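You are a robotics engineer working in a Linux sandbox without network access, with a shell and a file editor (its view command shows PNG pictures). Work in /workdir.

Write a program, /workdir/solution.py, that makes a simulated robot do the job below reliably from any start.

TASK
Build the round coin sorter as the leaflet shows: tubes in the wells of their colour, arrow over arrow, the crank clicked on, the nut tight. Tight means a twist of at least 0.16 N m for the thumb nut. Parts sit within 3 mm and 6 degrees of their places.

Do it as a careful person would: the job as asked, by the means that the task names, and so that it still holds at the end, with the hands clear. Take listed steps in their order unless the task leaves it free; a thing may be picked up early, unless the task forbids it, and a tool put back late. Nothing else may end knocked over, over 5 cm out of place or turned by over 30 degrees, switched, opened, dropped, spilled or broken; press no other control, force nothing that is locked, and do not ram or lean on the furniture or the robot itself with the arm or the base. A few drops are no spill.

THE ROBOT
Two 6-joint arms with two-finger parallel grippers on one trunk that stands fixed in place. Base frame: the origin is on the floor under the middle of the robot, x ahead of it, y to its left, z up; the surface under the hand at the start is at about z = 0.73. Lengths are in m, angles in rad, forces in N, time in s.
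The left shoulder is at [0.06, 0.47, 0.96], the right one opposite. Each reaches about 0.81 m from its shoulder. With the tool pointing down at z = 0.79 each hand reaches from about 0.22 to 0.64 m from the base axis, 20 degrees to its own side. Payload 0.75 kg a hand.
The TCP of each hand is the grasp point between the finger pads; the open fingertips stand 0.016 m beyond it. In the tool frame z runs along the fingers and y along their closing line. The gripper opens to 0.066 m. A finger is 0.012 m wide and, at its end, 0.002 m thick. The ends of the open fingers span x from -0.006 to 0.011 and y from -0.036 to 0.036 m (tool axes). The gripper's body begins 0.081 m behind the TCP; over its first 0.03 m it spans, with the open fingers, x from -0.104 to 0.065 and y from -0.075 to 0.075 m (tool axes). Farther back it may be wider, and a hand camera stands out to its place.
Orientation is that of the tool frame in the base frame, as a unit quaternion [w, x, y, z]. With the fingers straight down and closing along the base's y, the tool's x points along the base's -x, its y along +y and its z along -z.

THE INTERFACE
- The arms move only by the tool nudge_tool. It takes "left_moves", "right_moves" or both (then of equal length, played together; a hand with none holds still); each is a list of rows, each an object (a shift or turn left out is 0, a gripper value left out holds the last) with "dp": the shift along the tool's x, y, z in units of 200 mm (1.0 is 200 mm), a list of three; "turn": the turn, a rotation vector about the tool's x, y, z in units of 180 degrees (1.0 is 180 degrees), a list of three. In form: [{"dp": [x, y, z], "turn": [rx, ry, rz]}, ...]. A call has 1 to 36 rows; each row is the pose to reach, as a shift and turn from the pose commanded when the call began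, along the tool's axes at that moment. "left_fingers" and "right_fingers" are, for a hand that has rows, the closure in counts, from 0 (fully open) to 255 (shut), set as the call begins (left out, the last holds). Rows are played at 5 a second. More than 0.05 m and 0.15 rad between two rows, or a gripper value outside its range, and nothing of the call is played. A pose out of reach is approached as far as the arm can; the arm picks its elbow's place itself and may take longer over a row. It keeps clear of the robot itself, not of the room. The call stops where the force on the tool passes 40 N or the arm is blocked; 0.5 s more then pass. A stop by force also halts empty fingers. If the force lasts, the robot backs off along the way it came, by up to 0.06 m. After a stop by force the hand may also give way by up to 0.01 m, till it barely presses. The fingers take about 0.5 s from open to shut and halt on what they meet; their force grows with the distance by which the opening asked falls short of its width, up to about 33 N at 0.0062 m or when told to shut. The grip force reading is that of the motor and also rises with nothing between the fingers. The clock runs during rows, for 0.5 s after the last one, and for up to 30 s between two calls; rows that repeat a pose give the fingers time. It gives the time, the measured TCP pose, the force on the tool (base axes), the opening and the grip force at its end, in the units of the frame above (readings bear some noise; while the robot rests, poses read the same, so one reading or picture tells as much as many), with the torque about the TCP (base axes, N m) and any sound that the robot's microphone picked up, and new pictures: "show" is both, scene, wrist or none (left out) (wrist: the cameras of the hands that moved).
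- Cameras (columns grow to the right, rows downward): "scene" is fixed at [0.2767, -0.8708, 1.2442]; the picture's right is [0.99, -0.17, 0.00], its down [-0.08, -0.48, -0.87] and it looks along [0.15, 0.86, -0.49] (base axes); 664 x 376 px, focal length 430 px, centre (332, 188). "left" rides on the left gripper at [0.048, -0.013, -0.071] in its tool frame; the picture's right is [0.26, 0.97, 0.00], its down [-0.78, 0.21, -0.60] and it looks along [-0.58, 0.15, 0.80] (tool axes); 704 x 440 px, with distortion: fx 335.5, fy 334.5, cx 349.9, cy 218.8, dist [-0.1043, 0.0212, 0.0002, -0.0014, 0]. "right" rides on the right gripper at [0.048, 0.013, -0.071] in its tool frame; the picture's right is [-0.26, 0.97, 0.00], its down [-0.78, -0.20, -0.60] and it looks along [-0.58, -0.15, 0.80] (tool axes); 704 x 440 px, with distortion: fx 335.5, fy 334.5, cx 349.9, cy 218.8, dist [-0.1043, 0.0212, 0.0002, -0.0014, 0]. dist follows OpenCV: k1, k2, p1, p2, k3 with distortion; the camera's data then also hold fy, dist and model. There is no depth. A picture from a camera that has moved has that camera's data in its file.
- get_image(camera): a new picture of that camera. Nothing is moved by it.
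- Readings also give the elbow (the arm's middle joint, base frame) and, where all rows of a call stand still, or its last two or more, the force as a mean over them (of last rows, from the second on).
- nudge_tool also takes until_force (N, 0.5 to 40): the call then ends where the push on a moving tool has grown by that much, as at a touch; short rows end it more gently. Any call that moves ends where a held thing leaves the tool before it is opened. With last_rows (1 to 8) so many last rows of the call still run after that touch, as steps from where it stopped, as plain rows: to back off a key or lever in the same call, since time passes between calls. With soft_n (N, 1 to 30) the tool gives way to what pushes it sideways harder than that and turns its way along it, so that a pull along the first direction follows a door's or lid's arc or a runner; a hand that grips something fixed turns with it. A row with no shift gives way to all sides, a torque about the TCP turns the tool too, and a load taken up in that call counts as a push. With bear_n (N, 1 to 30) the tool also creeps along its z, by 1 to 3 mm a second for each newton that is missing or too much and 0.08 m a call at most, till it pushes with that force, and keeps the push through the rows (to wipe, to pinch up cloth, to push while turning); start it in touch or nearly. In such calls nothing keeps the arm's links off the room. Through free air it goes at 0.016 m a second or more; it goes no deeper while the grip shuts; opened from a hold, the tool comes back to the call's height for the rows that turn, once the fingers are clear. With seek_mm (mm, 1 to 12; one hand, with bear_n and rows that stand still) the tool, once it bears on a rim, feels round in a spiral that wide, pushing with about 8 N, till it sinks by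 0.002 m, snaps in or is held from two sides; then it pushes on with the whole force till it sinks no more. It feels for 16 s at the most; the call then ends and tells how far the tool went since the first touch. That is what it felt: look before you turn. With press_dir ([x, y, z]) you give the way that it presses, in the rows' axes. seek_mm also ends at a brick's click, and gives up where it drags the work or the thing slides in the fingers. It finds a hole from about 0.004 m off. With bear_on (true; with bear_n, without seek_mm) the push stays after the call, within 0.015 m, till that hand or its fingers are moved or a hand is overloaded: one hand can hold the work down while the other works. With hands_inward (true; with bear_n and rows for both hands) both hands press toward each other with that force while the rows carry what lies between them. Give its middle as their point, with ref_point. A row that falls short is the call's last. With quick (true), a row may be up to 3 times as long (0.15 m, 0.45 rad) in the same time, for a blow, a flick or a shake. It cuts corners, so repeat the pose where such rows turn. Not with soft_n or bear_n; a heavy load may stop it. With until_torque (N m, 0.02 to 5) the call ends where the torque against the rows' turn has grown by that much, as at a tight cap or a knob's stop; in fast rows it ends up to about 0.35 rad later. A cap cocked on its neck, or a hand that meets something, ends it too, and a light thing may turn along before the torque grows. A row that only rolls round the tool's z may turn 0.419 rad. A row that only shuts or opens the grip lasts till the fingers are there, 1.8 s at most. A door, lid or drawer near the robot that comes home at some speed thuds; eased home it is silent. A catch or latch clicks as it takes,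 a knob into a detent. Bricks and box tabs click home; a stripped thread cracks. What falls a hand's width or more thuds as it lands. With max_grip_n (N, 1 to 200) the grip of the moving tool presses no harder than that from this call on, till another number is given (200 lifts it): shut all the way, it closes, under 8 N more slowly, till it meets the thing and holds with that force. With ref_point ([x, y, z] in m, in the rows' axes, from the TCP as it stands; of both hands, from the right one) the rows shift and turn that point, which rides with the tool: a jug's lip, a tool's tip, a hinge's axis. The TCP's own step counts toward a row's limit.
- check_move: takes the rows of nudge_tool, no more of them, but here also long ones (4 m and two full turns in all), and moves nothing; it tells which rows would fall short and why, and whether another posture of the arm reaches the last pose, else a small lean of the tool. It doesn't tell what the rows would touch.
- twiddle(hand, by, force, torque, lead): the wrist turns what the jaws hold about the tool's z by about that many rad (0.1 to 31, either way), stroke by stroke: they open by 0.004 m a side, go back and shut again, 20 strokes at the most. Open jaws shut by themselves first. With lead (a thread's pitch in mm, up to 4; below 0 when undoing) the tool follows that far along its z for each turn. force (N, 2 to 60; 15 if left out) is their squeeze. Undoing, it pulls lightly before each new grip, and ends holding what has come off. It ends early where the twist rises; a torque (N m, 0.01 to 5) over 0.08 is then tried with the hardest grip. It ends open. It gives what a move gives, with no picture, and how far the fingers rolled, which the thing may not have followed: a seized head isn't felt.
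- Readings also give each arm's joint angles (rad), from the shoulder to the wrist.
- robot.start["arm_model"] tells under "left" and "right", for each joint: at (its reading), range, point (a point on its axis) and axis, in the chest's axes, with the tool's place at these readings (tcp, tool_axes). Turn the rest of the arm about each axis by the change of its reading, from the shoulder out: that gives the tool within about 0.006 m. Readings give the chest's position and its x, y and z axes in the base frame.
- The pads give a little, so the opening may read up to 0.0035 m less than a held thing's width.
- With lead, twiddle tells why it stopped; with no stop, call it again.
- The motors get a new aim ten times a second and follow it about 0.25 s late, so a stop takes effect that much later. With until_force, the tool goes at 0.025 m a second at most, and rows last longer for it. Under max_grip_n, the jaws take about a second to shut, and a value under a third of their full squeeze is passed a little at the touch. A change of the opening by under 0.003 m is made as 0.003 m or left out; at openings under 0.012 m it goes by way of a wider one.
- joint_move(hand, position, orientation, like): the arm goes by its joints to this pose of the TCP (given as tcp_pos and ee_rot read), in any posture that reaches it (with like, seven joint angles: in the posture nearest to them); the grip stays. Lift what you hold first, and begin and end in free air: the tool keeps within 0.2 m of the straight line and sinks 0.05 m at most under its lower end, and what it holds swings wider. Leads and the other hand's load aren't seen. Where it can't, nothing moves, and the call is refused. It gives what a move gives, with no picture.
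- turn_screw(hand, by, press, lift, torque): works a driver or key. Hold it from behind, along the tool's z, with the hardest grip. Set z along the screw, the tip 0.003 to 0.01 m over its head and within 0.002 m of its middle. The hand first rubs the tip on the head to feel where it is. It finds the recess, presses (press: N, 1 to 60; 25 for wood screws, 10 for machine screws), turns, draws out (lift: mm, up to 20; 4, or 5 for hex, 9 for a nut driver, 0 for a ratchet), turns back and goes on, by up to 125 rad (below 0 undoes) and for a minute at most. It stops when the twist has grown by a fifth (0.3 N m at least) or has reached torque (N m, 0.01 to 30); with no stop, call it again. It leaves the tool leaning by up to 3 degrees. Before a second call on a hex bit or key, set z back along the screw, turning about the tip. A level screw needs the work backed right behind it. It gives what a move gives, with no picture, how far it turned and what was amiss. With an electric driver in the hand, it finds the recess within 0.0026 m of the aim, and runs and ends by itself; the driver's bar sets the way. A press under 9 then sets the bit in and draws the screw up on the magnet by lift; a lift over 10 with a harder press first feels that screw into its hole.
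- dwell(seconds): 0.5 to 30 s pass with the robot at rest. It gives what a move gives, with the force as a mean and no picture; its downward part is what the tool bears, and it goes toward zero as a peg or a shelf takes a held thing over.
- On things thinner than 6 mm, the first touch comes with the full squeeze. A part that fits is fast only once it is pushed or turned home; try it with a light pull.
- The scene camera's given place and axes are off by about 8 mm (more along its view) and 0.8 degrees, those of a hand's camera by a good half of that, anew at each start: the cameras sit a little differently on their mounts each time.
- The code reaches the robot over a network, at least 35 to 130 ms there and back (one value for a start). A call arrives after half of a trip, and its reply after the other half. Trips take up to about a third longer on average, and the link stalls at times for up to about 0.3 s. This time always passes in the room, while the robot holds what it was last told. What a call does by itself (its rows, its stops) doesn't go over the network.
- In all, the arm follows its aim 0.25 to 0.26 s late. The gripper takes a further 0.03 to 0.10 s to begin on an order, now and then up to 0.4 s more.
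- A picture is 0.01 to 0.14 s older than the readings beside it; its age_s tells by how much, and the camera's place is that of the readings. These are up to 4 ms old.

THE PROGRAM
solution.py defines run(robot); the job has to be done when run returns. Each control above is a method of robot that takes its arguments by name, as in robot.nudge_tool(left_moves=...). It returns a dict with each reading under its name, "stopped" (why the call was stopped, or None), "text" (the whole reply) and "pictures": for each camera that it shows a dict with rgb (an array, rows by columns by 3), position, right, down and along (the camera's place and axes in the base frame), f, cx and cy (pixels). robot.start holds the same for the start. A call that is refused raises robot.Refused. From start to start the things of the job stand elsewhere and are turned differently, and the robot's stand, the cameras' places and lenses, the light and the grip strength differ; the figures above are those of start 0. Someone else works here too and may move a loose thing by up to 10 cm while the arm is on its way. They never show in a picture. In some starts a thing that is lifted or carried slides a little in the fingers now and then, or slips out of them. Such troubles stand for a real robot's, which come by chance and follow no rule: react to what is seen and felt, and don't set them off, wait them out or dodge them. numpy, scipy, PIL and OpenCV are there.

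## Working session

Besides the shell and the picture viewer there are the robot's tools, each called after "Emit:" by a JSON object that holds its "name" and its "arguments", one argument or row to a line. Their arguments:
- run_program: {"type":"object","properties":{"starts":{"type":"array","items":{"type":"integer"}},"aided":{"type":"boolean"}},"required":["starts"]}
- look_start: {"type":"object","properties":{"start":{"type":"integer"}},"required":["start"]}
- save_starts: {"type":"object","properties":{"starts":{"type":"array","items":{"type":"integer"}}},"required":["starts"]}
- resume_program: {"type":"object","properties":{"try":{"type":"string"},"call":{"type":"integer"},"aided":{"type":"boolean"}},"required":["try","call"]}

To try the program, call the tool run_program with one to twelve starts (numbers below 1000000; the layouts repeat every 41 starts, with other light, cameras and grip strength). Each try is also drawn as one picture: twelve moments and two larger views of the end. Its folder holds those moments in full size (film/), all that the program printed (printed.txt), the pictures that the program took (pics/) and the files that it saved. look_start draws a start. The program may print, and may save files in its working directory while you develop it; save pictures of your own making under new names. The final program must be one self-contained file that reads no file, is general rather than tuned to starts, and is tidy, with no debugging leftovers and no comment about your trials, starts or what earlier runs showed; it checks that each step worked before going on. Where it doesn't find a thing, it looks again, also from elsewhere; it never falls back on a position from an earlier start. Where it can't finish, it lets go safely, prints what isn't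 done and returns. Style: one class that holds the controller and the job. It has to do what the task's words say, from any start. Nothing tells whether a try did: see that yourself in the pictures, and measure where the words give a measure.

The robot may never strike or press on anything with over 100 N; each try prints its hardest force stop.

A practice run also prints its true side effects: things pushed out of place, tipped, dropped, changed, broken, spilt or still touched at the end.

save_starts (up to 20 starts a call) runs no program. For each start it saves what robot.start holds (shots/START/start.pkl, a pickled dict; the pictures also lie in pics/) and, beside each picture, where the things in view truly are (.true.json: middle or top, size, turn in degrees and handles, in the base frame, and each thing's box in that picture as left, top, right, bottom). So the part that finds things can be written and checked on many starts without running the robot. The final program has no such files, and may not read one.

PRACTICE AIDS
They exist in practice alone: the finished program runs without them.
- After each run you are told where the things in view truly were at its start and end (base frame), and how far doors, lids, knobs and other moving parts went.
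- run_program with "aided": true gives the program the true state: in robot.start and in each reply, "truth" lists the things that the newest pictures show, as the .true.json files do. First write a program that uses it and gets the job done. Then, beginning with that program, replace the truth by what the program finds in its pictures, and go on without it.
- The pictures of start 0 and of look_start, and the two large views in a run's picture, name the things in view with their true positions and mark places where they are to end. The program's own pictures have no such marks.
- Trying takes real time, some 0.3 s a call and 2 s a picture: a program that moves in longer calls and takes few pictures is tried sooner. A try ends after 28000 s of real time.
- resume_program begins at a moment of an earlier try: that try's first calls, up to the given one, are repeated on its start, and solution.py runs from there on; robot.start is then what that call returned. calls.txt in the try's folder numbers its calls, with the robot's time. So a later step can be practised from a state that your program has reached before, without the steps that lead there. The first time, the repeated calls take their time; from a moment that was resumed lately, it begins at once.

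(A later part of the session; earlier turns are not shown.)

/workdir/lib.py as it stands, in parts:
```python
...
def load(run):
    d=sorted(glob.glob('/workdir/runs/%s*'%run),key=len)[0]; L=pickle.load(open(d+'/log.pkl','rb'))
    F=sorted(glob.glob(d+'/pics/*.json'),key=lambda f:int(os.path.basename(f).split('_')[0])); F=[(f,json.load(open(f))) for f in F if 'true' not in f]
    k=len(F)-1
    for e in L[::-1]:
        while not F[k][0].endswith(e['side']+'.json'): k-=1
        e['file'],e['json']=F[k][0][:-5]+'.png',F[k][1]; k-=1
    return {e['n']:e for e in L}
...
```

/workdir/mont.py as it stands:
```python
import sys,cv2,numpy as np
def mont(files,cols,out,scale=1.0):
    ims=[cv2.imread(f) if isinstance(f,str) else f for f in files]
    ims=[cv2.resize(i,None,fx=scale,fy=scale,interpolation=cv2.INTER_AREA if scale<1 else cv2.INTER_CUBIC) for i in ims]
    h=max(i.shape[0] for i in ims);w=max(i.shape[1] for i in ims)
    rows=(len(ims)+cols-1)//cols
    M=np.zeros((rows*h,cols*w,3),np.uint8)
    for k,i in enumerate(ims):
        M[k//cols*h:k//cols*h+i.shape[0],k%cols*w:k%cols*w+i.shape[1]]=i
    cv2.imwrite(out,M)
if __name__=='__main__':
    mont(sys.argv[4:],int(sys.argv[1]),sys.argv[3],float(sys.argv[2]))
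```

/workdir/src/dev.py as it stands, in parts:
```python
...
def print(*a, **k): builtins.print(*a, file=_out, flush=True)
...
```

View /workdir/runs/033_start90/film.png

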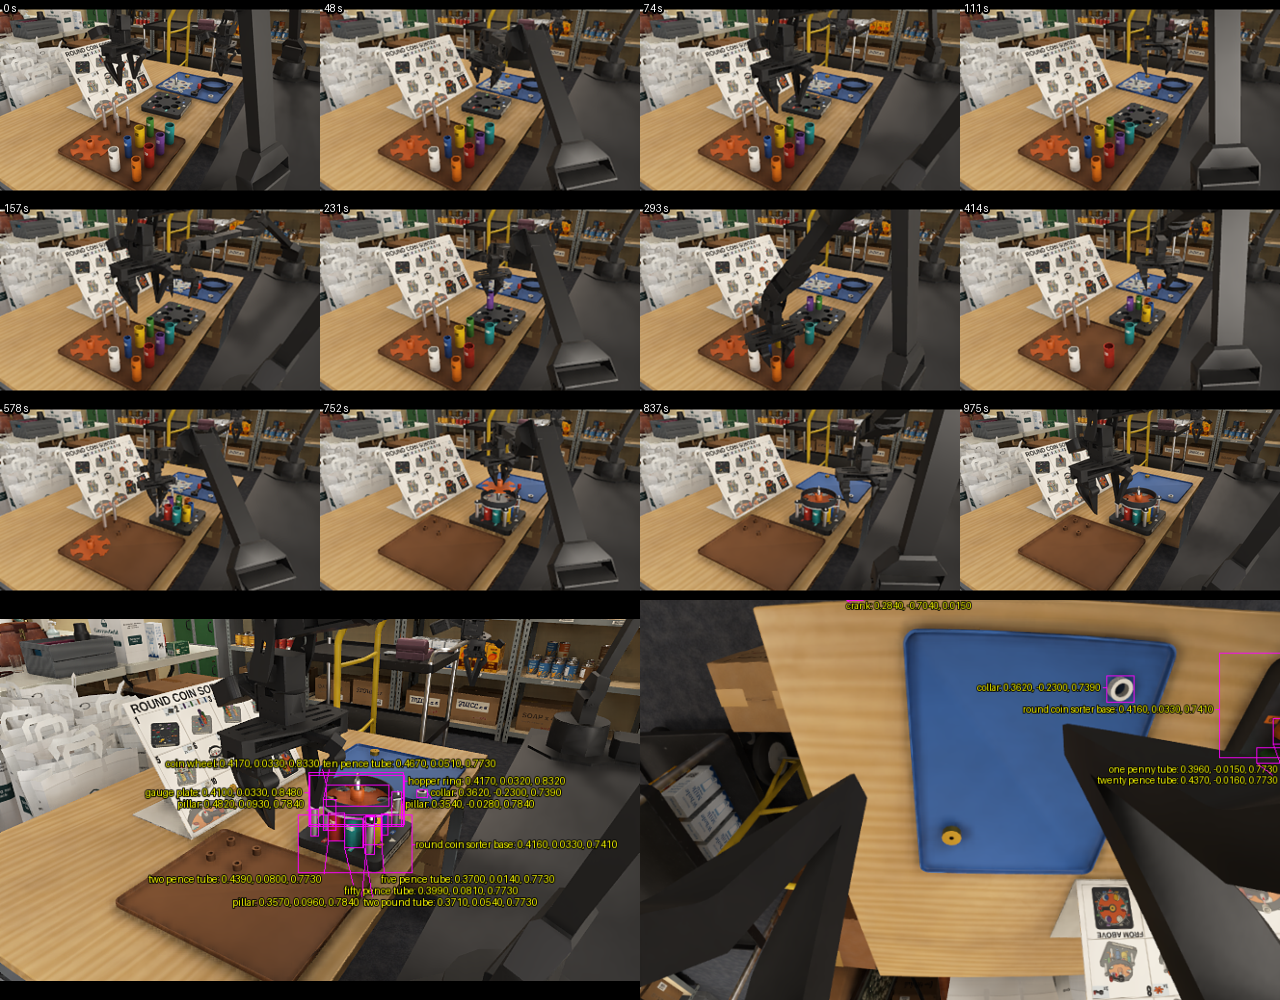

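```bash
cd /workdir; cat src/d_job.py | sed -n 1,420p
```

```text
# ---------------------------------------------------------------- the controller and the job

BASE_TOP = 0.752              # defines the height of the program's own frame
TRAY_FLOOR = BASE_TOP - 18 * MM
PAD = np.array([1.5, 0, 10]) * MM          # the middle of a grip, in tool axes
WIDE_OPEN = 0.066
HOVER = 14 * MM               # how high over its mouth a part is aimed
PLUMB_REACH = 0.562           # how far out from the shoulder the hand can stand plumb on the nut
LOOSE = np.r_[5 * MM, 5 * MM, 1.5 * MM, 0.003, 0.003, 0.2]   # the play of a fit to a standing thing
SNUG = 0.12                   # N m: more than a nut that still runs free ever reads
TIGHT = 0.24                  # N m: what the nut needs, the wrist's own friction and a margin

# The hand's swing from its natural heading, its tilt and lean (degrees), the camera's distance.
FIRST_VIEWS = ((50, 0, 0, 0.24), (0, 28, 0, 0.22), (-50, 0, 0, 0.24), (0, 0, 0, 0.21))
CLOSE_VIEWS = ((15, 8, 18, 0.19), (70, 0, 0, 0.17), (0, 32, 0, 0.16), (-70, 0, 0, 0.17),
               (-15, 8, -18, 0.19))
# Where to look for the base, and for parts (mirrored for the right arm).
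BASE_AIMS = ((0.45, 0), (0.45, 0.13), (0.45, -0.13), (0.56, 0), (0.34, 0))
PART_AIMS = ((0.40, 0.26), (0.54, 0.26), (0.40, 0.42), (0.54, 0.42), (0.30, 0.34), (0.42, 0.12),
             (0.42, 0.56), (0.62, 0.34), (0.58, 0.12), (0.56, 0.56), (0.28, 0.14), (0.28, 0.52))


class Slipped(RuntimeError):
    """The held part has left the fingers."""


class CoinSorterBuilder:
    """Controls both arms and builds the sorter. A step that can't be done raises RuntimeError."""

    def __init__(self, robot):
        self.robot = robot
        self.arms = [make_arm(side, robot.start) for side in ('right', 'left')]
        self.poses = {}          # where each thing was last seen
        self.built = ['base']    # what belongs to the sorter so far
        self.base_views = []     # what the arms are calibrated from
        self.base_moves = {0}    # the numbers of the views that show the base in a new place
        self.stand = None        # where the sorter is to stand
        self.builder = self.arms[1]   # the arm by whose camera the sorter's pose is known
        self.sounds = []
        self.note(robot.start)

    # ------------------------------------------------------------ moving

    def note(self, reading):
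        self.reading = reading
        self.sounds.append(str(reading.get('heard')))
        for arm in self.arms:
            w, *xyz = reading[arm.side + '_ee_rot']
            pose = frame(reading[arm.side + '_tcp_pos'], Rotation.from_quat([*xyz, w]).as_matrix())
            angles = np.array(reading[arm.side + '_joint angles'])[JOINTS] * arm.sense
            arm.joints = solve_joints(arm, forward, pose, angles)
            arm.opening = reading[arm.side + '_opening']

    def tool(self, arm):
        return true_forward(arm, arm.joints)[0]

    def relax(self, arm):
        """Command what just bears the arm's weight: it stops pressing, and its command is known."""
        arm.command = arm.joints + lead(arm, arm.joints, np.zeros(6))
        pose = forward(arm, arm.command)[0]
        try:
            self.note(self.robot.joint_move(
                hand=arm.side, position=pose[:3, 3].tolist(),
                orientation=np.roll(Rotation.from_matrix(pose[:3, :3]).as_quat(), 1).tolist(),
                like=self.reading[arm.side + '_joint angles']))
        except self.robot.Refused:
            arm.command = arm.joints

    def nudge(self, arm, steps, command, **options):
        """Play steps (shift and turn) that end at this joint command; tells whether all ran."""
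        rows = [{'dp': (s[:3] / 0.2).tolist(), 'turn': (s[3:] / np.pi).tolist()} for s in steps]
        self.note(self.robot.nudge_tool(**{arm.side + '_moves': rows}, **options))
        arm.command = command
        lost = 'left the tool' in str(self.reading['stopped'])
        cut_short = self.reading['stopped'] or 'out of reach' in self.reading['text']
        if cut_short:
            self.relax(arm)
        if arm.held and (lost or arm.opening < SHAPES[arm.held].width / 4):
            name, arm.held = arm.held, None
            self.poses[name] = upright((*self.tool(arm)[:2, 3], TRAY_FLOOR))
            raise Slipped(f'the {name} slipped out of the fingers')
        return not cut_short

    def play(self, arm, commands, opening=None):
        """Pass through a list of joint commands; tells whether the arm got to the last."""
        rows, ahead, fingers = [arm.command], list(commands)[::-1], {}
        if opening is not None:
            fingers[arm.side + '_fingers'] = round(float(np.clip(1 - opening / WIDE_OPEN, 0, 1)) * 255)
        while ahead:
            step = step_between(forward(arm, rows[-1])[0], forward(arm, ahead[-1])[0])
            if np.linalg.norm(step[:3]) > 0.047 or np.linalg.norm(step[3:]) > 0.14:
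                ahead.append((rows[-1] + ahead[-1]) / 2)
            else:
                rows.append(ahead.pop())
        for first in range(1, len(rows), 36):
            chunk, origin = rows[first:first + 36], inverse(forward(arm, arm.command)[0])
            steps = [step_between(np.eye(4), origin @ forward(arm, row)[0]) for row in chunk]
            if not self.nudge(arm, steps, chunk[-1], **fingers):
                return False
        return True

    def roll(self, arm, angle, pace, **options):
        """Turn the wrist's last joint alone to this angle, by `pace` a row."""
        whole = angle - arm.command[5]
        angles = np.linspace(0, whole, int(abs(whole) / pace) + 2)
        steps = [np.r_[np.zeros(5), a] for a in [*angles[1:], whole]]
        return self.nudge(arm, steps, np.r_[arm.command[:5], angle], **options)

    def follow(self, arm, path, free=True, opening=None):
        """Follow a joint path with leading commands; in free air, learn what lead it takes."""
        path, commands = np.vstack([arm.joints, path]), []
        for i, joints in enumerate(path):
            ahead = path[min(i + 3, len(path) - 1)] - path[max(i - 1, 0)]
            arm.direction = np.where(np.abs(ahead) > 0.002, np.sign(ahead), arm.direction)
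            commands.append(joints + lead(arm, joints, arm.direction))
        done = self.play(arm, commands + commands[-1:], opening)
        if done and free and np.abs(path[-1] - arm.joints).max() > 0.04:
            self.relax(arm)
            return False
        if done and free:
            miss = 0.25 * np.clip(path[-1] - arm.joints, -0.008, 0.008)
            arm.friction += [miss * (arm.direction > 0), miss * (arm.direction < 0)]
        return done

    def glide(self, arm, goals, speed, free=True, opening=None):
        """Take the tool along straight lines through the goal poses."""
        start, joints, path = self.tool(arm), arm.joints, []
        for goal in goals:
            step = step_between(start, goal)
            count = int(max(np.linalg.norm(step[:3]) / (0.2 * speed),
                            np.linalg.norm(step[3:]) / 0.1)) + 1
            shares = np.arange(1, count + 1) / count
            for share in shares - 0.1 * np.sin(2 * np.pi * shares):
                pose = within_reach(arm, moved(start, step * share))
                joints = solve_joints(arm, true_forward, pose, joints)
                path.append(joints)
            # Where the short way round would wind the wrist past its stop, it goes the long way.
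            for joints, share in zip(path[-count:], shares * (wrap(joints[5]) - joints[5])):
                joints[5] += share
            start = goal
        return self.follow(arm, path, free, opening)

    def fly(self, arm, goal, opening=None):
        """Go to the goal by way of a height at which hand and load clear everything."""
        hang = 20 * MM + (SHAPES[arm.held].grips[0][0][2] if arm.held else 0)
        tops = [pose[2, 3] + form.height for form, pose in self.things(without=[arm.held])]
        height = max([TRAY_FLOOR + 0.092, *tops]) + hang + 12 * MM
        for _ in range(2):
            route = [raised(pose, height - pose[2, 3]) for pose in (self.tool(arm), goal)
                     if pose[2, 3] < height]
            if self.glide(arm, route + [goal], 0.16, opening=opening):
                return
        raise RuntimeError(f'the {arm.side} arm was stopped on its way')

    def park(self, arm):
        spot = arm.shoulder * [1, 0.85, 0] + [0.27, 0, 1.0]
        if np.linalg.norm(self.tool(arm)[:3, 3] - spot) > 0.04:
            axes = pointing_down(heading(arm, spot), 0)
            self.fly(arm, frame(spot, axes), None if arm.held else WIDE_OPEN)

    def travel(self, arm, goal, opening=None):
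        """Get the other arm out of the way and go to the goal."""
        self.park(self.arms[arm is self.arms[0]])
        self.fly(arm, goal, opening)

    def miss(self, arm, goal, point):
        """The shift that would bring the tool's `point` to where the goal has it, and the turn."""
        tool = self.tool(arm)
        return np.r_[carry(goal, point) - carry(tool, point), step_between(tool, goal)[3:]]

    def settle(self, arm, goal, point, tolerance):
        """Correct the command until the tool's `point` is over where the goal has it."""
        for _ in range(8):
            miss, going = self.miss(arm, goal, point), False
            if np.linalg.norm(miss[:2]) > 4 * MM or np.linalg.norm(miss[3:5]) > 1.5 * DEG:
                going = self.glide(arm, [goal], 0.04)
            elif np.linalg.norm(miss[:2]) > tolerance or abs(miss[5]) > 0.45 * DEG:
                going = self.play(arm, [arm.command + 0.8 * wrist_step(arm, point, miss[[0, 1, 5]])] * 2)
            if not going:
                break

    def about_to_sink(self, arm):
        """The arm's command, with the shoulder's friction taken up for a move downward."""
        return arm.command + (arm.joints + lead(arm, arm.joints, SINKING) - arm.command) * SINKING

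    def lower(self, arm, goal, point, stride, steer=True):
        """Go down by strides until the tool's `point` is as low as the goal has it, or is held up.

        With `steer`, the wrist keeps it over its place on the way. Returns the height that lacks.
        """
        command, miss = self.about_to_sink(arm), self.miss(arm, goal, point)
        commanded = -miss[2]
        while -miss[2] > 1.2 * MM:
            pushing = self.reading[arm.side + '_contact_force'][2] > 8
            if -miss[2] - commanded > (6 if pushing else 13) * MM:
                break
            depth = min(-miss[2], stride)
            below = within_reach(arm, raised(true_forward(arm, command)[0], -depth), limit=0.594)
            command = (solve_joints(arm, true_forward, below, command)
                       + steer * 0.8 * wrist_step(arm, point, miss[[0, 1, 5]]))
            going = self.play(arm, [*np.linspace(arm.command, command, int(depth / (4 * MM)) + 2)[1:],
                                    command])
            miss, commanded = self.miss(arm, goal, point), commanded - depth
            if not going:
                break
        return -miss[2]

    def sway_down(self, arm, point, depth):
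        """Take the tool's `point` down slowly and in small circles, so that it finds a close fit.

        Only the shoulder goes down: the other joints would push aside what lands on the rim.
        """
        start, whole = self.about_to_sink(arm), -SINKING * depth / point_jacobian(arm, point)[2, 1]
        commands = []
        for share in np.linspace(0, 1, 35)[1:]:
            x, y = polar(2.5 * MM * min(10 * share, 1, 10 - 10 * share), 6 * 360 * share)
            commands.append(start + share * whole + wrist_step(arm, point, [x, y, 0]))
        self.play(arm, commands + commands[-1:])

    def is_borne(self, arm):
        """Press down lightly; tells whether something holds the tool up."""
        before, resting = self.tool(arm)[2, 3], self.about_to_sink(arm)
        self.play(arm, [resting - SINKING * 9 * MM / point_jacobian(arm, PAD)[2, 1]] * 3)
        sunk = before - self.tool(arm)[2, 3]
        self.relax(arm)
        return sunk < 5 * MM

    def set_fingers(self, arm, opening):
        self.play(arm, [arm.command] * 3, opening)

    def nearer_arm(self, point):
        """The free arm that has the shorter way to the point."""
        return min(self.arms, key=lambda arm: (bool(arm.held), np.linalg.norm(point - arm.shoulder)))

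    # ------------------------------------------------------------ looking

    def things(self, names=None, without=()):
        return [(SHAPES[name], self.poses[name]) for name in (self.poses if names is None else names)
                if name not in without]

    def look(self, arm):
        picture = self.robot.get_image(camera=arm.side)['pictures'][arm.side]
        joints = solve_joints(arm, forward, camera_pose(picture) @ inverse(arm.mount), arm.joints)
        view = make_view(picture, true_forward(arm, joints)[0], true_mount(arm), arm.opening,
                         arm.gains, 4 if arm.calibrated else 14)
        view.arm, view.joints = arm, joints
        return view

    def look_at(self, arm, target, distance, swing=0, tilt=0, lean=0):
        """Go where the camera has the target between the open fingers, and take a picture.

        The hand tilts less than asked where that would bring it into line with the forearm.
        """
        eye = arm.mount[:3, 3]
        sight = np.array([10, 0, 16]) * MM - eye
        for tilt in range(tilt, -1, -4):
            axes = pointing_down(heading(arm, target) + swing * DEG, tilt * DEG, lean * DEG)
            pose = frame(target - axes @ (eye + distance * sight / np.linalg.norm(sight)), axes)
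            if solve_joints(arm, true_forward, pose, arm.joints)[4] > 0.3:
                break
        self.travel(arm, within_reach(arm, pose, np.asarray(target)), WIDE_OPEN)
        return self.look(arm)

    def spot(self, view, name, centre, radius, any_yaw=False):
        """The pose of the named loose part if it shows within `radius` of the centre."""
        form = SHAPES[name]
        # A pillar is the likeliest to be seen where there is none, so it crowds out only its kind.
        others = self.things(without=[name] if name in PILLARS else [name, *PILLARS])
        rivals = [Record(painted=form.painted, colour=SHAPES[tube].colour) for tube in TUBES
                  if name in TUBES and 0 < abs(SHAPES[tube].width - form.width) < 5 * MM]
        yaws = np.arange(-30, 31, 5) * DEG + (yaw_of(self.poses[name]) if name in self.poses else 0)
        if any_yaw:
            yaws = np.arange(-0.5, 0.5, 7.5 * DEG / max(form.period, 1)) * form.period
        for found in sightings(view, form, centre, radius, yaws, LOOSE,
                               count=6 if name in PILLARS else 3):
            position = found.pose[:3, 3]
            if (found.share > 0.62 and found.colour > 0.35
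                    and found.seen > (35 if found.whole > 0.7 else 100)
                    and -7 * MM < position[2] - centre[2] < 4 * MM
                    and all(colour_match(view, r, found.pose[None]) < found.colour for r in rivals)
                    and all(np.linalg.norm(position - p[:3, 3]) > 15 * MM for _, p in others)):
                return upright(position, yaw_of(found.pose) if form.period else 0)
        return None

    def survey(self, arm, names):
        """Look over the arm's side of the table until the named parts are found."""
        for x, y in PART_AIMS:
            if all(name in self.poses for name in names):
                return
            aim = np.array([x, y * np.sign(arm.shoulder[1]), TRAY_FLOOR])
            view = self.look_at(arm, aim, 0.33)
            for name in names:
                if name not in self.poses:
                    pose = self.spot(view, name, aim, 0.21)
                    if pose is not None:
                        self.poses[name] = pose

    def search(self, name):
        """Look for a missing part: first near where it was, then all over the table, twice."""
        last = self.poses.pop(name, self.poses['base'])[:2, 3]
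        aims = [(x, y * side) for x, y in PART_AIMS for side in (-1, 1)]
        for swing in (0, 60):
            for aim in [last, *sorted(aims, key=lambda aim: np.linalg.norm(aim - last))]:
                aim = np.r_[aim, TRAY_FLOOR]
                view = self.look_at(self.nearer_arm(aim), aim, 0.3, swing)
                pose = self.spot(view, name, aim, 0.13, any_yaw=True)
                if pose is not None:
                    self.poses[name] = pose
                    return
        raise RuntimeError(f'the {name} was not found')

    # ------------------------------------------------------------ calibration

    def sight_base(self, view, centre, radius, yaws):
        """Find the bare base in a view whose camera pose is only roughly known, and keep it."""
        spread = np.r_[[0.02] * 3, 0.08, 0.08, 0.2]
        for height in (0, 0.02, -0.02):
            for found in sightings(view, SHAPES['base'], centre + UP * height, radius, yaws, spread):
                if found.share > 0.4:
                    found = fit(view, [(SHAPES['base'], found.pose)], spread)
                if found.share > 0.7 and found.seen > 250:
                    self.base_views.append(Record(arm=view.arm, joints=view.joints,
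                                                  base=inverse(view.camera) @ found.pose))
                    return found.pose
        return None

    def fit_calibration(self, moves):
        """Find the errors of both arms and the base's places with which its views agree best.

        `moves` holds the numbers of the views that show the base in a new place.
        """
        def seen_base(view, calibration):
            return (true_forward(view.arm, view.joints, calibration)[0]
                    @ true_mount(view.arm, calibration) @ view.base)

        def misfits(x):
            rows = []
            for number, view in enumerate(self.base_views):
                bx, by, yaw = x[38:].reshape(-1, 3)[sum(move <= number for move in moves) - 1]
                seen = seen_base(view, x[:19] if view.arm is self.arms[0] else x[19:38])
                rows.append(step_between(upright((bx, by, BASE_TOP), yaw), seen) / VIEW_SPREAD)
            return np.concatenate([*rows, x[:38] / np.tile(CALIBRATION_SPREAD, 2)])

        guess = [arm.calibration for arm in self.arms]
        for view in (self.base_views[move] for move in sorted(moves)):
            pose = seen_base(view, view.arm.calibration)
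            guess.append([*pose[:2, 3], yaw_of(pose)])
        return least_squares(misfits, np.concatenate(guess), method='lm', x_scale=0.01, ftol=1e-4)

    def solve_calibration(self):
        """Calibrate the arms from the views of the base; someone may have moved it between two."""
        best, count = self.fit_calibration(self.base_moves), len(self.base_views)
        if np.abs(best.fun).max() > 6:
            fits = {move: self.fit_calibration(self.base_moves | {move})
                    for move in range(max(count - 4, 0), count)}
            move = min(fits, key=lambda move: fits[move].cost)
            if fits[move].cost < best.cost / 3:
                self.base_moves.add(move)
                best = fits[move]
        self.arms[0].calibration, self.arms[1].calibration = best.x[:19], best.x[19:38]
        self.poses['base'] = upright((*best.x[-3:-1], BASE_TOP), best.x[-1])

    def find_base(self, arm):
        known = [self.poses['base'][:2, 3]] if 'base' in self.poses else []
        for yaws in (np.arange(-30, 31, 5), np.arange(-180, 180, 5)):
            for aim in [*known, *BASE_AIMS]:
                aim = np.r_[aim, BASE_TOP]
                view = self.look_at(arm, aim, 0.3, tilt=5)
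                pose = self.sight_base(view, aim, 0.15, yaws * DEG)
                if pose is not None:
                    grey = np.median(sample(view.image, pixels(view, carry(
                        inverse(view.camera) @ pose, SHAPES['base'].painted))), axis=0)
                    gains = arm.gains * SHAPES['base'].colour / grey
                    arm.gains = gains / gains.mean()
                    return
        raise RuntimeError('the base was not found')

    def calibrate(self, arm, views):
        """Look at the base from several sides and calibrate the arm from that."""
        self.find_base(arm)
        for swing, tilt, lean, distance in views:
            self.solve_calibration()
            base = self.poses['base']
            view = self.look_at(arm, base[:3, 3], distance, swing, tilt, lean)
            yaws = yaw_of(base) + np.arange(-8, 9, 2) * DEG
            if self.sight_base(view, base[:3, 3], 0.035, yaws) is None:
                self.base_moves.add(len(self.base_views))
                self.find_base(arm)
        self.solve_calibration()
        arm.calibrated = True

    # ------------------------------------------------------------ gripping

    def plan_grip(self, arm, name, goal):
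        """The tool's pose in the part's axes that best suits both where it is and its goal."""
        form = SHAPES[name]
        options = [(frame(point, pointing_down(yaw, tilt * DEG)) @ frame(-PAD), yaw, tilt)
                   for point, yaw in form.grips for tilt in range(0, 41, 4)]
        grips = np.array([option[0] for option in options])
        cost = np.array([float(option[2]) for option in options])
        for pose, play in ((self.poses[name], 12 * MM), (goal, 4 * MM)):
            tools = pose @ grips
            swing = [wrap(yaw_of(pose) + yaw - heading(arm, pose[:3, 3])) for _, yaw, _ in options]
            cost += 5 * np.square(swing) + 1000 * (np.abs(swing) > 130 * DEG)
            excess = np.array([stretch(arm, raised(tool, 20 * MM)) for tool in tools]) - REACH
            cost += 10 * np.maximum(excess / MM + 4, 0)
            points = (hand_points(form.width + play) @ tools[:, :3, :3].transpose(0, 2, 1)
                      + tools[:, None, :3, 3])
            near = [(f, at) for f, at in self.things(without=[name])
                    if np.linalg.norm(at[:2, 3] - pose[:2, 3]) < 0.2]
            gap = clearance(points, near) / MM
            cost += 2 * np.maximum(4 - gap, 0) + 12 * np.maximum(1 - gap, 0)
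        return grips[cost.argmin()]

    def grasp(self, arm, name, tool):
        """Come down on the part with the tool at this pose and shut the fingers on it."""
        form = SHAPES[name]
        above = max(self.poses[name][2, 3] + form.solids[0].high - carry(tool, PAD)[2], 0) + 16 * MM
```

```bash
cd /workdir; sed -n 420,790p src/d_job.py
```

```text
        above = max(self.poses[name][2, 3] + form.solids[0].high - carry(tool, PAD)[2], 0) + 16 * MM
        self.glide(arm, [raised(tool, above)], 0.08, opening=min(form.width + 12 * MM, WIDE_OPEN))
        self.settle(arm, raised(tool, above), PAD, 1.5 * MM)
        if self.lower(arm, tool, PAD, 15 * MM) > 4 * MM:
            return False
        self.settle(arm, tool, PAD, 1 * MM)
        self.set_fingers(arm, 0)
        return abs(arm.opening - form.width) < 5 * MM

    def release(self, arm, name):
        """Open the fingers a little and draw them up off the part."""
        arm.held = None
        self.set_fingers(arm, SHAPES[name].width + SHAPES[name].slack)
        self.glide(arm, [raised(self.tool(arm), 35 * MM)], 0.05)

    # ------------------------------------------------------------ the sorter's stand

    def seat_of(self, name):
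        anchor = 'gauge plate' if 'gauge plate' in self.built else 'base'
        return self.poses[anchor] @ inverse(SHAPES[anchor].seat) @ SHAPES[name].seat

    def shift_sorter(self, shift):
        for name in self.built:
            self.poses[name] = shift @ self.poses[name]

    def check_sorter(self, view, pivot, others=()):
        """Bring the sorter's pose up to date, most exactly at the pivot; tells whether it is there."""
        spread = np.r_[2 * MM, 2 * MM, 0.7 * MM, 0.002, 0.002, 0.02]
        covered = TUBES if len(self.built) > len(TUBES) + len(PILLARS) else ()
        for reaches in (NEAR, (14, *FAR)):
            found = fit(view, self.things(self.built, covered), spread, [*others, *self.things(covered)],
                        reaches, pivot)
            if found.share > 0.45:
                break
        if found.seen > 60 and found.share > 0.45:
            self.shift_sorter(upright(pivot + found.step[:3], found.step[5]) @ frame(-pivot))
        return found.share > 0.38

    def find_sorter(self, newest=()):
        """Look for the sorter with a free arm; returns how far it is from where it was."""
        base = self.poses['base']
        riders = placed(self.things([*self.built[1:], *newest]), inverse(base))
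        yaws = yaw_of(base) + np.arange(-40, 41, 5) * DEG
        for aim in [base[:2, 3], *BASE_AIMS]:
            aim = np.r_[aim, BASE_TOP]
            arm = self.nearer_arm(aim)
            view = self.look_at(arm, aim, 0.33)
            for found in sightings(view, SHAPES['base'], aim, 0.13, yaws, LOOSE, riders):
                if found.share > 0.42 and found.seen > 150:
                    self.shift_sorter(upright(found.pose[:3, 3], yaw_of(found.pose)) @ inverse(base))
                    return np.linalg.norm(found.pose[:2, 3] - base[:2, 3])
        raise RuntimeError('the sorter was not found')

    def working_spot(self):
        """Where on the free table between the parts both arms reach the base, one of them plumb."""
        base, shoulder = self.poses['base'][:3, 3], self.arms[1].shoulder
        discs = np.array([[*carry(pose, [*solid.centre, 0])[:2], solid.radius]
                          for form, pose in self.things(without=['base']) for solid in form.solids])
        x = min(base[0], (discs[:, 0] - discs[:, 2]).min() + 0.095)
        on_left = discs[:, 1] > base[1]
        most = max(base[1], (discs[:, 1] - discs[:, 2])[on_left].min(initial=1) - 0.13)
        least = min(base[1], (discs[:, 1] + discs[:, 2])[~on_left].max(initial=-1) + 0.125)
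        plumb = shoulder[1] - np.sqrt(PLUMB_REACH ** 2 - (x - shoulder[0]) ** 2)
        y = max(plumb, 0.015) if most > min(plumb, -least) else -plumb
        return upright((x, np.clip(y, least, most), BASE_TOP))

    def pull_sorter(self, tolerance):
        """Slide the sorter to the working spot: by the web between two wells, or by a tube."""
        handle = [name for name in self.built if name == 'base' or name in TUBES][-1]
        for _ in range(0 if 'gauge plate' in self.built else 5):
            base, pose = self.poses['base'], self.poses[handle]
            if np.linalg.norm(self.stand[:2, 3] - base[:2, 3]) < tolerance:
                return
            arm = self.nearer_arm(base[:3, 3])
            if self.check_sorter(self.look_at(arm, base[:3, 3], 0.22), pose[:3, 3]):
                pose = self.poses[handle]
                goal = self.stand @ inverse(self.poses['base']) @ pose
                grip = self.plan_grip(arm, handle, goal)
                self.travel(arm, raised(pose @ grip, 0.04))
                if self.grasp(arm, handle, pose @ grip):
                    self.drag(arm, goal @ grip)
                    shift = self.tool(arm) @ inverse(pose @ grip)
                    self.shift_sorter(upright((*shift[:2, 3], 0), yaw_of(shift)))
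                self.release(arm, handle)
            self.find_sorter()

    def drag(self, arm, goal):
        """Slide what the arm grips over the table, making up for the lag that its friction brings."""
        start, lag = self.tool(arm), np.zeros(6)
        for share in (0.25, 0.5, 0.75, 1, 1):
            target = moved(start, share * step_between(start, goal))
            self.glide(arm, [moved(target, lag)], 0.04, free=False)
            lag[:2] = np.clip(lag + step_between(self.tool(arm), target), -0.025, 0.025)[:2]
        self.relax(arm)

    # ------------------------------------------------------------ assembling

    def check_grip(self, view):
        """Measure how the held part sits in the fingers."""
        arm, form = view.arm, HELD_SHAPES[view.arm.held]
        local = Record(**{**vars(view), 'camera': inverse(view.tool) @ view.camera})
        sorter = placed(self.things(self.built), inverse(view.tool))
        spread = np.r_[3 * MM, 1 * MM, 3 * MM, 2 * DEG, 5 * DEG, 3 * DEG]

        def fit_from(grip):
            return fit(local, [(form, grip)], spread, sorter, FAR, PAD)

        found = fit_from(arm.grip)
        if found.share < 0.8:
            spins = np.arange(-15, 16, 2.5) if form.period else [0]
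            turns = [frame(PAD, turn([0, pitch * DEG, 0]) @ turn(UP * spin * DEG))
                     for pitch in range(-24, 25, 3) for spin in spins]
            shifts = [frame(np.array([x, y, z]) * 1.5 * MM)
                      for x in range(-6, 7) for y in (-1, 0, 1) for z in range(-10, 11)]
            slides = (np.array(shifts)[:, None] @ turns).reshape(-1, 4, 4) @ frame(-PAD) @ arm.grip
            guesses = best_poses(local, [(form, np.eye(4))], slides, 1.2 * MM, 5, sorter)
            best = max(map(fit_from, guesses), key=lambda f: f.share, default=found)
            found = best if best.share > found.share + 0.1 else found
        if found.share > 0.55:
            arm.grip = found.pose
        return found

    def look_closely(self, arm, name):
        """The part's pose as the hand sees it from just above; None if it is no longer there."""
        form, pose = SHAPES[name], self.poses[name]
        tool = pose @ self.plan_grip(arm, name, self.seat_of(name))
        self.travel(arm, tool @ frame(UP * -(0.035 + form.height - form.grips[0][0][2])), WIDE_OPEN)
        view, sorter = self.look(arm), self.things(self.built)
        if np.linalg.norm(pose[:2, 3] - self.seat_of(name)[:2, 3]) < 10 * MM:
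            # The part is in its place already, but may sit high or askew there.
            found = fit(view, [(form, pose)], np.r_[[3 * MM] * 3, [2 * DEG] * 3], sorter, FAR)
            return found.pose if found.share > 0.45 else None
        found = fit(view, [(form, pose)], LOOSE, sorter, FAR)
        if found.share > 0.72 and found.seen > 60:
            return upright(found.pose[:3, 3], yaw_of(found.pose) if form.period else 0)
        return self.spot(view, name, pose[:3, 3], 12 * MM)

    def pick(self, arm, name):
        """Take the part and lift it; tells whether it is held."""
        pose = self.look_closely(arm, name)
        if pose is None:
            self.search(name)
            return False
        self.poses[name] = pose
        if not self.grasp(arm, name, pose @ self.plan_grip(arm, name, self.seat_of(name))):
            self.release(arm, name)
            return False
        arm.held, arm.grip = name, inverse(self.tool(arm)) @ pose
        self.glide(arm, [raised(self.tool(arm), 20 * MM)], 0.03, free=False)
        return True

    def set_down(self, arm, pose):
        """Steer the held part down into this pose from just above; returns the height that lacks."""
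        entry, foot, goal = SHAPES[arm.held].entry, arm.grip[:3, 3], pose @ inverse(arm.grip)
        above = raised(goal, entry + 1.5 * MM)
        if arm.held in TUBES:
            sinking = point_jacobian(arm, foot)[:3] @ SINKING
            above = frame(sinking / sinking[2] * 3 * MM) @ raised(goal, entry)
        self.settle(arm, raised(goal, entry + HOVER), foot, 3 * MM)
        if self.lower(arm, above, foot, 4 * MM) > 5 * MM:
            return -self.miss(arm, goal, foot)[2]
        self.settle(arm, above, foot, 0.9 * MM)
        if arm.held in TUBES:
            self.sway_down(arm, foot, 6.5 * MM - self.miss(arm, above, foot)[2])
        return self.lower(arm, goal, foot, 5 * MM, steer=False)

    def insert(self, arm, name):
        """Bring the held part over its place, aim it by the camera and lower it home."""
        form, hidden = SHAPES[name], False

        def hovering():
            return raised(self.seat_of(name), form.entry + HOVER) @ inverse(arm.grip)

        def sorter_is_there():
            view = self.look(arm)
            self.check_grip(view)
            mouth = self.seat_of(name)[:3, 3] + UP * form.entry
            return self.check_sorter(view, mouth, [(form, view.tool @ arm.grip)])

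        for attempt in range(10):
            self.travel(arm, hovering())
            if not sorter_is_there() and not hidden:
                hidden = self.find_sorter() < 4 * MM
                if stretch(arm, hovering()) > REACH:
                    self.pull_sorter(12 * MM)
                continue
            home = self.set_down(arm, self.seat_of(name)) < min(3.5 + 0.7 * attempt, 7) * MM
            if home and (sorter_is_there() or self.is_borne(arm)):
                self.poses[name] = self.tool(arm) @ arm.grip
                return
            hidden = False
            self.glide(arm, [hovering()], 0.03, free=False)
        raise RuntimeError(f'the {name} does not go into its place')

    def click_on(self, arm):
        """Push the held crank straight down, harder and harder; tells whether it snapped on."""
        give = true_forward(arm, arm.joints)[1][2] / STIFFNESS
        resting, before = arm.joints + lead(arm, arm.joints, SINKING), len(self.sounds)
        snapped = False
        for force in np.arange(8, 34, 3):
            played = self.play(arm, [resting - give * force] * 3)
            snapped = any('snap' in sound or 'click' in sound for sound in self.sounds[before:])
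            if snapped or not played:
                break
        self.play(arm, [resting] * 2)
        return snapped

    def tighten(self, arm):
        """Turn the held nut on by small steps and return the twist that it takes.

        Only a few steps follow once it resists: the fingers would wring themselves off it.
        """
        twists = [0, 0]
        while (arm.command[5] < ROLL_LIMIT and min(twists[-2:]) < TIGHT and len(twists) < 16
               and sum(twist > SNUG for twist in twists) < 4):
            self.roll(arm, arm.command[5] + 0.04, 0.1)
            twists.append(self.reading[arm.side + '_wrist_torque'][2])
        return min(twists[-2:])

    def grip_nut(self, arm):
        """Wind the wrist back and take the nut, plumb over the spindle; tells whether it is held."""
        form = SHAPES['thumb nut']
        self.roll(arm, -ROLL_LIMIT, 0.4)
        tool, spot = self.tool(arm), carry(self.seat_of('thumb nut'), [0, 0, 11 * MM])
        plumb = within_reach(arm, frame(spot, pointing_down(np.arctan2(-tool[0, 1], tool[1, 1]), 0)))
        if abs(tool[2, 3] - spot[2]) > 2.5 * MM:
            self.glide(arm, [plumb], 0.03)
        self.settle(arm, plumb, PAD * UP, 1.2 * MM)
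        self.set_fingers(arm, 0)
        return abs(arm.opening - form.width) < 4 * MM

    def screw_on(self):
        """Run the nut down with the wrist, stroke by stroke; tells whether it is then tight."""
        form, twist = SHAPES['thumb nut'], 0
        spot = self.seat_of('thumb nut')[:3, 3]
        arm = self.nearer_arm(spot)
        if not self.check_sorter(self.look_at(arm, spot, 0.16), spot):
            self.find_sorter()
            return False
        spot = self.seat_of('thumb nut')[:3, 3] + UP * 45 * MM
        self.travel(arm, frame(spot, pointing_down(heading(arm, spot), 0)), form.width + form.slack)
        for _ in range(12):
            if twist >= TIGHT or not self.grip_nut(arm):
                break
            if twist > SNUG or not self.roll(arm, ROLL_LIMIT - 0.4, 0.2, until_torque=0.1):
                twist = self.tighten(arm)
            self.set_fingers(arm, form.width + form.slack)
        self.release(arm, 'thumb nut')
        self.builder = arm
        return twist >= TIGHT

    def inspect(self, arm, name, depth=0.0):
        """Tell by looking whether the part sits in its place; None if it isn't seen there at all."""
        form, verdict = SHAPES[name], None
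        spread = np.r_[1 * MM, 1 * MM, 2 * MM, 1 * DEG, 1 * DEG, 5 * DEG]
        for swing in (0, 50, -50):
            top = carry(self.seat_of(name), UP * form.height)
            view = self.look_at(arm, top, 0.21, swing, tilt=8)
            if not self.check_sorter(view, top, [(form, self.seat_of(name))]):
                self.poses[name] = self.seat_of(name)
                self.find_sorter([name])
                continue
            place, sorter = raised(self.seat_of(name), -depth), self.things(self.built, [name])
            guesses = [raised(place, height) @ upright((0, 0, 0), yaw * DEG)
                       for height in np.arange(0, form.entry + 4 * MM, 4 * MM)
                       for yaw in ((0, 10, 20) if name == 'thumb nut' else (0,))]
            fits = [fit(view, [(form, guess)], spread, sorter) for guess in guesses]
            for found in fits:
                found.seated = np.linalg.norm(found.pose[:3, 3] - place[:3, 3]) < 2.6 * MM
            found = max(fits, key=lambda f: f.share + 0.08 * f.seated)
            if found.share > 0.5:
                self.poses[name], verdict = found.pose, found.seated
            if verdict:
                break
        return verdict

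    def take_over(self, arm, name):
        """Let the arm see the sorter from where it will hold the part, which may hide it then."""
        mouth = raised(self.seat_of(name), SHAPES[name].entry)
        self.travel(arm, raised(mouth, 30 * MM) @ self.plan_grip(arm, name, self.seat_of(name)))
        if self.check_sorter(self.look(arm), mouth[:3, 3]):
            self.builder = arm
        else:
            self.find_sorter()

    def fit_part(self, name):
        """One attempt to take the part and put it in; tells whether it then sits in its place."""
        self.pull_sorter(30 * MM)
        arm = self.nearer_arm(self.poses[name][:3, 3])
        if arm is not self.builder:
            self.take_over(arm, name)
        if not self.pick(arm, name):
            return False
        self.insert(arm, name)
        clicked = name == 'crank' and self.click_on(arm)
        self.release(arm, name)
        seated = self.inspect(arm, name)
        # A crank that has clicked and a nut on its thread would lift what is under them: they stay.
        return {'crank': clicked, 'thumb nut': seated is not None}.get(name, seated)

    def mount(self, name):
        if name not in self.poses:
            self.search(name)
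        for _ in range(6):
            try:
                if self.fit_part(name):
                    self.built.append(name)
                    return
            except Slipped:
                self.search(name)
        raise RuntimeError(f'the {name} could not be put in')

    def prepare(self):
        right, left = self.arms
        for arm in self.arms:
            self.relax(arm)
        for arm in self.arms:
            self.calibrate(arm, FIRST_VIEWS)
        self.survey(left, [*TUBES, *PILLARS, 'coin wheel'])
        self.survey(right, ['gauge plate', 'hopper ring', 'crank', 'collar', 'thumb nut'])
        pillars = sorted((self.poses.pop(name) for name in PILLARS if name in self.poses),
                         key=lambda pose: np.linalg.norm(pose[:3, 3] - left.shoulder))
        self.poses.update(zip(PILLARS, pillars))
        self.stand = self.working_spot()
        self.pull_sorter(12 * MM)
        self.base_moves.add(len(self.base_views))
        for arm in self.arms:
            self.calibrate(arm, CLOSE_VIEWS)

    def build(self):
        self.prepare()
        for name in PARTS:
            self.mount(name)
        if not any(self.screw_on() for _ in range(3)):
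            raise RuntimeError('the thumb nut did not come tight')
        if not self.inspect(self.builder, 'thumb nut', THREAD):
            raise RuntimeError('the thumb nut is tight, but was not seen down on the collar')

    def withdraw(self, arm):
        """Put back what the arm still holds, let go, and take the hand clear."""
        name = arm.held
        if name:
            self.travel(arm, raised(self.poses[name], SHAPES[name].entry + HOVER) @ inverse(arm.grip))
            self.set_down(arm, self.poses[name])
            self.release(arm, name)
        self.park(arm)

    def run(self):
        try:
            self.build()
        except (RuntimeError, self.robot.Refused) as error:
            missing = [name for name in PARTS if name not in self.built]
            print(f'Not done: {error}. Parts not in place: {", ".join(missing) or "none"}.')
        else:
            print('The coin sorter is built and its nut is tight.')
        for arm in sorted(self.arms, key=lambda arm: not arm.held):
            try:
                self.withdraw(arm)
            except (RuntimeError, self.robot.Refused) as error:
                print(f'The {arm.side} hand is not clear: {error}.')


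def run(robot):
    CoinSorterBuilder(robot).run()
```

```bash
cd /workdir; cat src/dev.py; cat lib.py | head -60; python3 - <<'E'
import pickle
L=pickle.load(open('runs/033_start90/log.pkl','rb'))
print(type(L), len(L))
e=L[470] if isinstance(L,list) else None
print(e if not isinstance(e,dict) else {k:type(v) for k,v in e.items()})
E
```

```text
# ================= dev harness =================
import pickle, time, traceback, functools
np.set_printoptions(suppress=True, linewidth=220, precision=1)
LOG = []; LENIENT = False
import builtins
_out = open('log.txt', 'w')
def print(*a, **k): builtins.print(*a, file=_out, flush=True)
T0 = time.time()
class Tap:
    def __init__(s, r): s.r = r; s.n = 0; s.start = r.start; s.Refused = r.Refused; s.t = r.start['t']
    def __getattr__(s, k):
        f = getattr(s.r, k)
        def g(**kw):
            o = f(**kw); s.n += 1; s.t = o.get('t', s.t)
            if o.get('stopped'): print('   !! stopped', s.n, o['stopped'])
            for l in o['text'].split('\n'):
                if l.startswith('heard') or 'short' in l or 'reach' in l or 'clear' in l: print('   ~~', s.n, l)
            return o
        return g
def mm(v): return np.round(np.asarray(v) * 1000, 1)
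def ps(T): return 'None' if T is None else '%s y%.1f l%.1f' % (mm(T[:3, 3]), yaw_of(T) / DEG, lean_of(T) / DEG)
def fs(f): return 'n%d s%.2f d%s r%s' % (f.seen, f.share, mm(f.step[:3]), f.step[3:] / DEG)
LASTFIT = [None]; _fit = fit
def fit(*a, **k): LASTFIT[0] = _fit(*a, **k); return LASTFIT[0]
class Dev(CoinSorterBuilder):
    def say(s, *a): print('[%d %.0f]' % (s.robot.n, s.robot.t), *a)
    def state(s): return {k: v for k, v in vars(s).items() if k != 'robot'}
    def check(s, tag):
        pickle.dump(s.state(), open('ck_%s.pkl' % tag.replace(' ', '_'), 'wb')); s.say('== checkpoint', tag)
    def look(s, arm):
        v = super().look(arm); import sys
        LOG.append(dict(n=s.robot.n, by=sys._getframe(1).f_code.co_name + '/' + sys._getframe(2).f_code.co_name, side=arm.side, joints=v.joints, cal=arm.calibration.copy(), opening=arm.opening, gains=arm.gains.copy(),
                        poses=dict(s.poses), built=list(s.built), held=arm.held, grip=arm.grip, tool=v.tool, camera=v.camera))
        return v
    def follow(s, arm, path, free=True, opening=None):
        q0 = arm.joints; r = super().follow(arm, path, free, opening)
        if VERBOSE > 1:
            e = step_between(true_forward(arm, np.array(path[-1]))[0], s.tool(arm))
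            s.say('      mv', arm.side[0], len(path), 'dq', np.round((path[-1] - q0) * 1000).astype(int), 'miss', mm(arm.joints - path[-1]), 'xyz', mm(e[:3]), 'F', s.reading[arm.side + '_contact_force'])
        return r
    def play(s, arm, commands, opening=None):
        r = super().play(arm, commands, opening); import sys
        f = sys._getframe(1); by = f.f_code.co_name
        if VERBOSE > 1 and by in ('settle', 'lower', 'feel_about'):
            g, p = f.f_locals.get('goal', np.eye(4)), f.f_locals.get('point', np.zeros(3))
            s.say('      mv', by, len(commands), mm(carry(s.tool(arm), p) - carry(g, p)), step_between(g, s.tool(arm))[3:] / DEG, 'off', mm(arm.command - arm.joints), s.reading[arm.side + '_contact_force'])
        return r
    def settle(s, arm, goal, point, tol):
        n = s.robot.n; super().settle(arm, goal, point, tol)
        if VERBOSE: s.say('   settle', s.robot.n - n, mm(carry(s.tool(arm), point) - carry(goal, point)), step_between(goal, s.tool(arm))[3:] / DEG)
    def lower(s, arm, goal, point, *a, **k):
        r = super().lower(arm, goal, point, *a, **k)
        if VERBOSE: s.say('   lower', a, mm(carry(s.tool(arm), point) - carry(goal, point)), step_between(goal, s.tool(arm))[3:] / DEG, 'off', mm(arm.command - arm.joints), s.reading[arm.side + '_contact_force'], s.reading[arm.side + '_opening'])
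        return r
    def spot(s, view, name, centre, radius, **k):
        old = s.poses.get(name); r = super().spot(view, name, centre, radius, **k)
        if r is not None or radius < .1: s.say('  spot', name, ps(r), '' if old is None or r is None else mm(r[:3, 3] - old[:3, 3]))
        return r
    def sight_base(s, view, *a):
        r = super().sight_base(view, *a)
        if VERBOSE or r is None: s.say('  base', view.arm.side, ps(r))
        return r
    def calibrate(s, arm, views):
        super().calibrate(arm, views); c = arm.calibration
        s.say('cal', arm.side, 'misfit %.1f' % np.abs(s.fit_calibration(s.base_moves).fun).max(), s.base_moves, c[:6] / DEG, mm(c[6:9]), c[9:12] / DEG, mm(c[12:16]), mm(c[16:]), 'gains', np.round(arm.gains * 100), ps(s.poses['base']))
    def working_spot(s):
        r = super().working_spot(); s.say('spot for base', ps(r)); return r
    def plan_grip(s, arm, name, goal):
        g = super().plan_grip(arm, name, goal)
        if VERBOSE: s.say('  plan', name, arm.side, 'yaw %.0f tilt %.0f' % (np.arctan2(-g[0, 1], g[1, 1]) / DEG, 180 - lean_of(g) / DEG), 'stretch %.3f %.3f' % (stretch(arm, s.poses[name] @ g), stretch(arm, goal @ g)))
        return g
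    def grasp(s, arm, name, tool):
        r = super().grasp(arm, name, tool); s.say('  grasp', name, r, mm(arm.opening), mm(SHAPES[name].width)); return r
    def check_sorter(s, *a, **k):
        r = super().check_sorter(*a, **k); s.say('  sorter', fs(LASTFIT[0]), '' if r else 'NOT THERE'); return r
    def find_sorter(s, *a):
        r = super().find_sorter(*a); s.say('  FIND sorter', mm(r), ps(s.poses['base']), fs(LASTFIT[0])); return r
    def check_grip(s, view):
        f = super().check_grip(view); s.say('  grip', fs(f)); return f
    def inspect(s, arm, name, *a):
        r = super().inspect(arm, name, *a); e = step_between(s.seat_of(name), s.poses[name]) if name in s.poses else np.zeros(6)
        s.say('INSPECT', name, r, mm(e[:3]), e[3:] / DEG, 'real %.0f' % (time.time() - T0)); return r or LENIENT
    def roll(s, arm, angle, pace, **k):
        r = super().roll(arm, angle, pace, **k)
        s.say('   roll %.2f q6 %.3f' % (angle, arm.joints[5]), r, mm(s.tool(arm)[:3, 3] - s.seat_of('thumb nut')[:3, 3]), 'T', s.reading[arm.side + '_wrist_torque'][2], s.reading[arm.side + '_contact_force'], mm(arm.opening)); return r
    def click_on(s, arm):
        n = s.robot.n; r = super().click_on(arm); s.say('  CLICK', r, s.robot.n - n); return r
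    def grip_nut(s, arm):
        r = super().grip_nut(arm); s.say('   grip_nut', arm.side, r, mm(arm.opening)); return r
    def screw_on(s):
        s.check('screw'); r = super().screw_on(); s.say('  SCREW', r); return r
    def build(s):
        try: super().build()
        except Exception as e: traceback.print_exc(file=_out); builtins.print('FAILED', repr(e)[:200]); raise
    def mount(s, name):
        s.check(name); super().mount(name)
def run(robot):
    t0 = time.time()
    if STATES:
        def conv(st):
            for a in st['arms']:
                if not hasattr(a, 'sense'):
                    a.sense = np.r_[np.ones(5), np.sign(a.axes[5] @ a.tool[:3, 2])]; a.axes = a.axes * a.sense[:, None]
                    for k in 'zero', 'joints', 'command', 'direction': setattr(a, k, getattr(a, k) * a.sense)
                    a.calibration = a.calibration * np.r_[a.sense, np.ones(13)]
                    if a.sense[5] < 0: a.friction = a.friction.copy(); a.friction[:, 5] = -a.friction[::-1, 5]
                    for v in st['base_views']:
                        if v.arm is a: v.joints = v.joints * a.sense
            return st
        st, n0, tag = min(((conv(pickle.loads(p)), n, g) for p, n, g in STATES), key=lambda e: sum(np.abs(a.joints - np.array(robot.start[a.side + '_joint angles'])[JOINTS] * a.sense).sum() for a in e[0]['arms']))
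        b = Dev.__new__(Dev); vars(b).update(st); b.tag = tag; b.robot = Tap(robot); b.robot.n = n0; b.sounds = []; b.note(robot.start); print('resumed', tag)
    else:
        pickle.dump(robot.start, open('start.pkl', 'wb')); b = Dev(Tap(robot))
    try: script(b)
    except Exception as e: traceback.print_exc(file=_out); builtins.print('FAILED', repr(e)[:200])
    pickle.dump(LOG, open('log.pkl', 'wb')); b.check('end'); builtins.print('real %.0f s' % (time.time() - t0), 'built', len(b.built))
import pickle,sys,time
from mont import mont
for f in 'a_geom','b_vision','c_arm': exec(compile(open('/workdir/src/%s.py'%f).read(),f,'exec'))
np.set_printoptions(suppress=True,linewidth=200,precision=2)
def overlay(view,things,others=(),S=2,crop=None,im=None,col=(0,255,0)):
    if im is None:
        im=np.clip(view.image[:,:,::-1],0,255).astype(np.uint8); im[cv2.dilate(view.free,None)>view.free]=(255,0,255)
        im=cv2.resize(im,None,fx=S,fy=S,interpolation=cv2.INTER_CUBIC)
    M=contour(view,things,others); uv,n=trace(view,M,np.eye(4)[None]);uv=uv[0]
    for p in uv:
        if np.abs(p).max()<3000: cv2.circle(im,tuple(int(a) for a in np.round(((p+.5)*S-.5)*16)),12,col,-1,cv2.LINE_AA,4)
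    if crop:
        c=np.clip(((uv.max(0)+uv.min(0))/2*S).astype(int),crop,np.array(im.shape[1::-1])-crop); im=im[c[1]-crop:c[1]+crop,c[0]-crop:c[0]+crop]
    return im
import glob,json,os
def load(run):
    d=sorted(glob.glob('/workdir/runs/%s*'%run),key=len)[0]; L=pickle.load(open(d+'/log.pkl','rb'))
    F=sorted(glob.glob(d+'/pics/*.json'),key=lambda f:int(os.path.basename(f).split('_')[0])); F=[(f,json.load(open(f))) for f in F if 'true' not in f]
    k=len(F)-1
    for e in L[::-1]:
        while not F[k][0].endswith(e['side']+'.json'): k-=1
        e['file'],e['json']=F[k][0][:-5]+'.png',F[k][1]; k-=1
    return {e['n']:e for e in L}
def getview(e):
    j=dict(e['json']); j['rgb']=cv2.imread(e['file'])[:,:,::-1]
    return make_view(j,e['tool'],inverse(e['tool'])@e['camera'],e['opening'],e['gains'],4)
def th(e,names): return [(SHAPES[n],e['poses'][n]) for n in names]
def mm(v): return np.round(np.asarray(v)*1000,1)
def fs(f): return 'n%d s%.2f d%s r%s' % (f.seen, f.share, mm(f.step[:3]), f.step[3:] / DEG)
<class 'list'> 145Traceback (most recent call last):
  File "<stdin>", line 4, in <module>
IndexError: list index out of range
```

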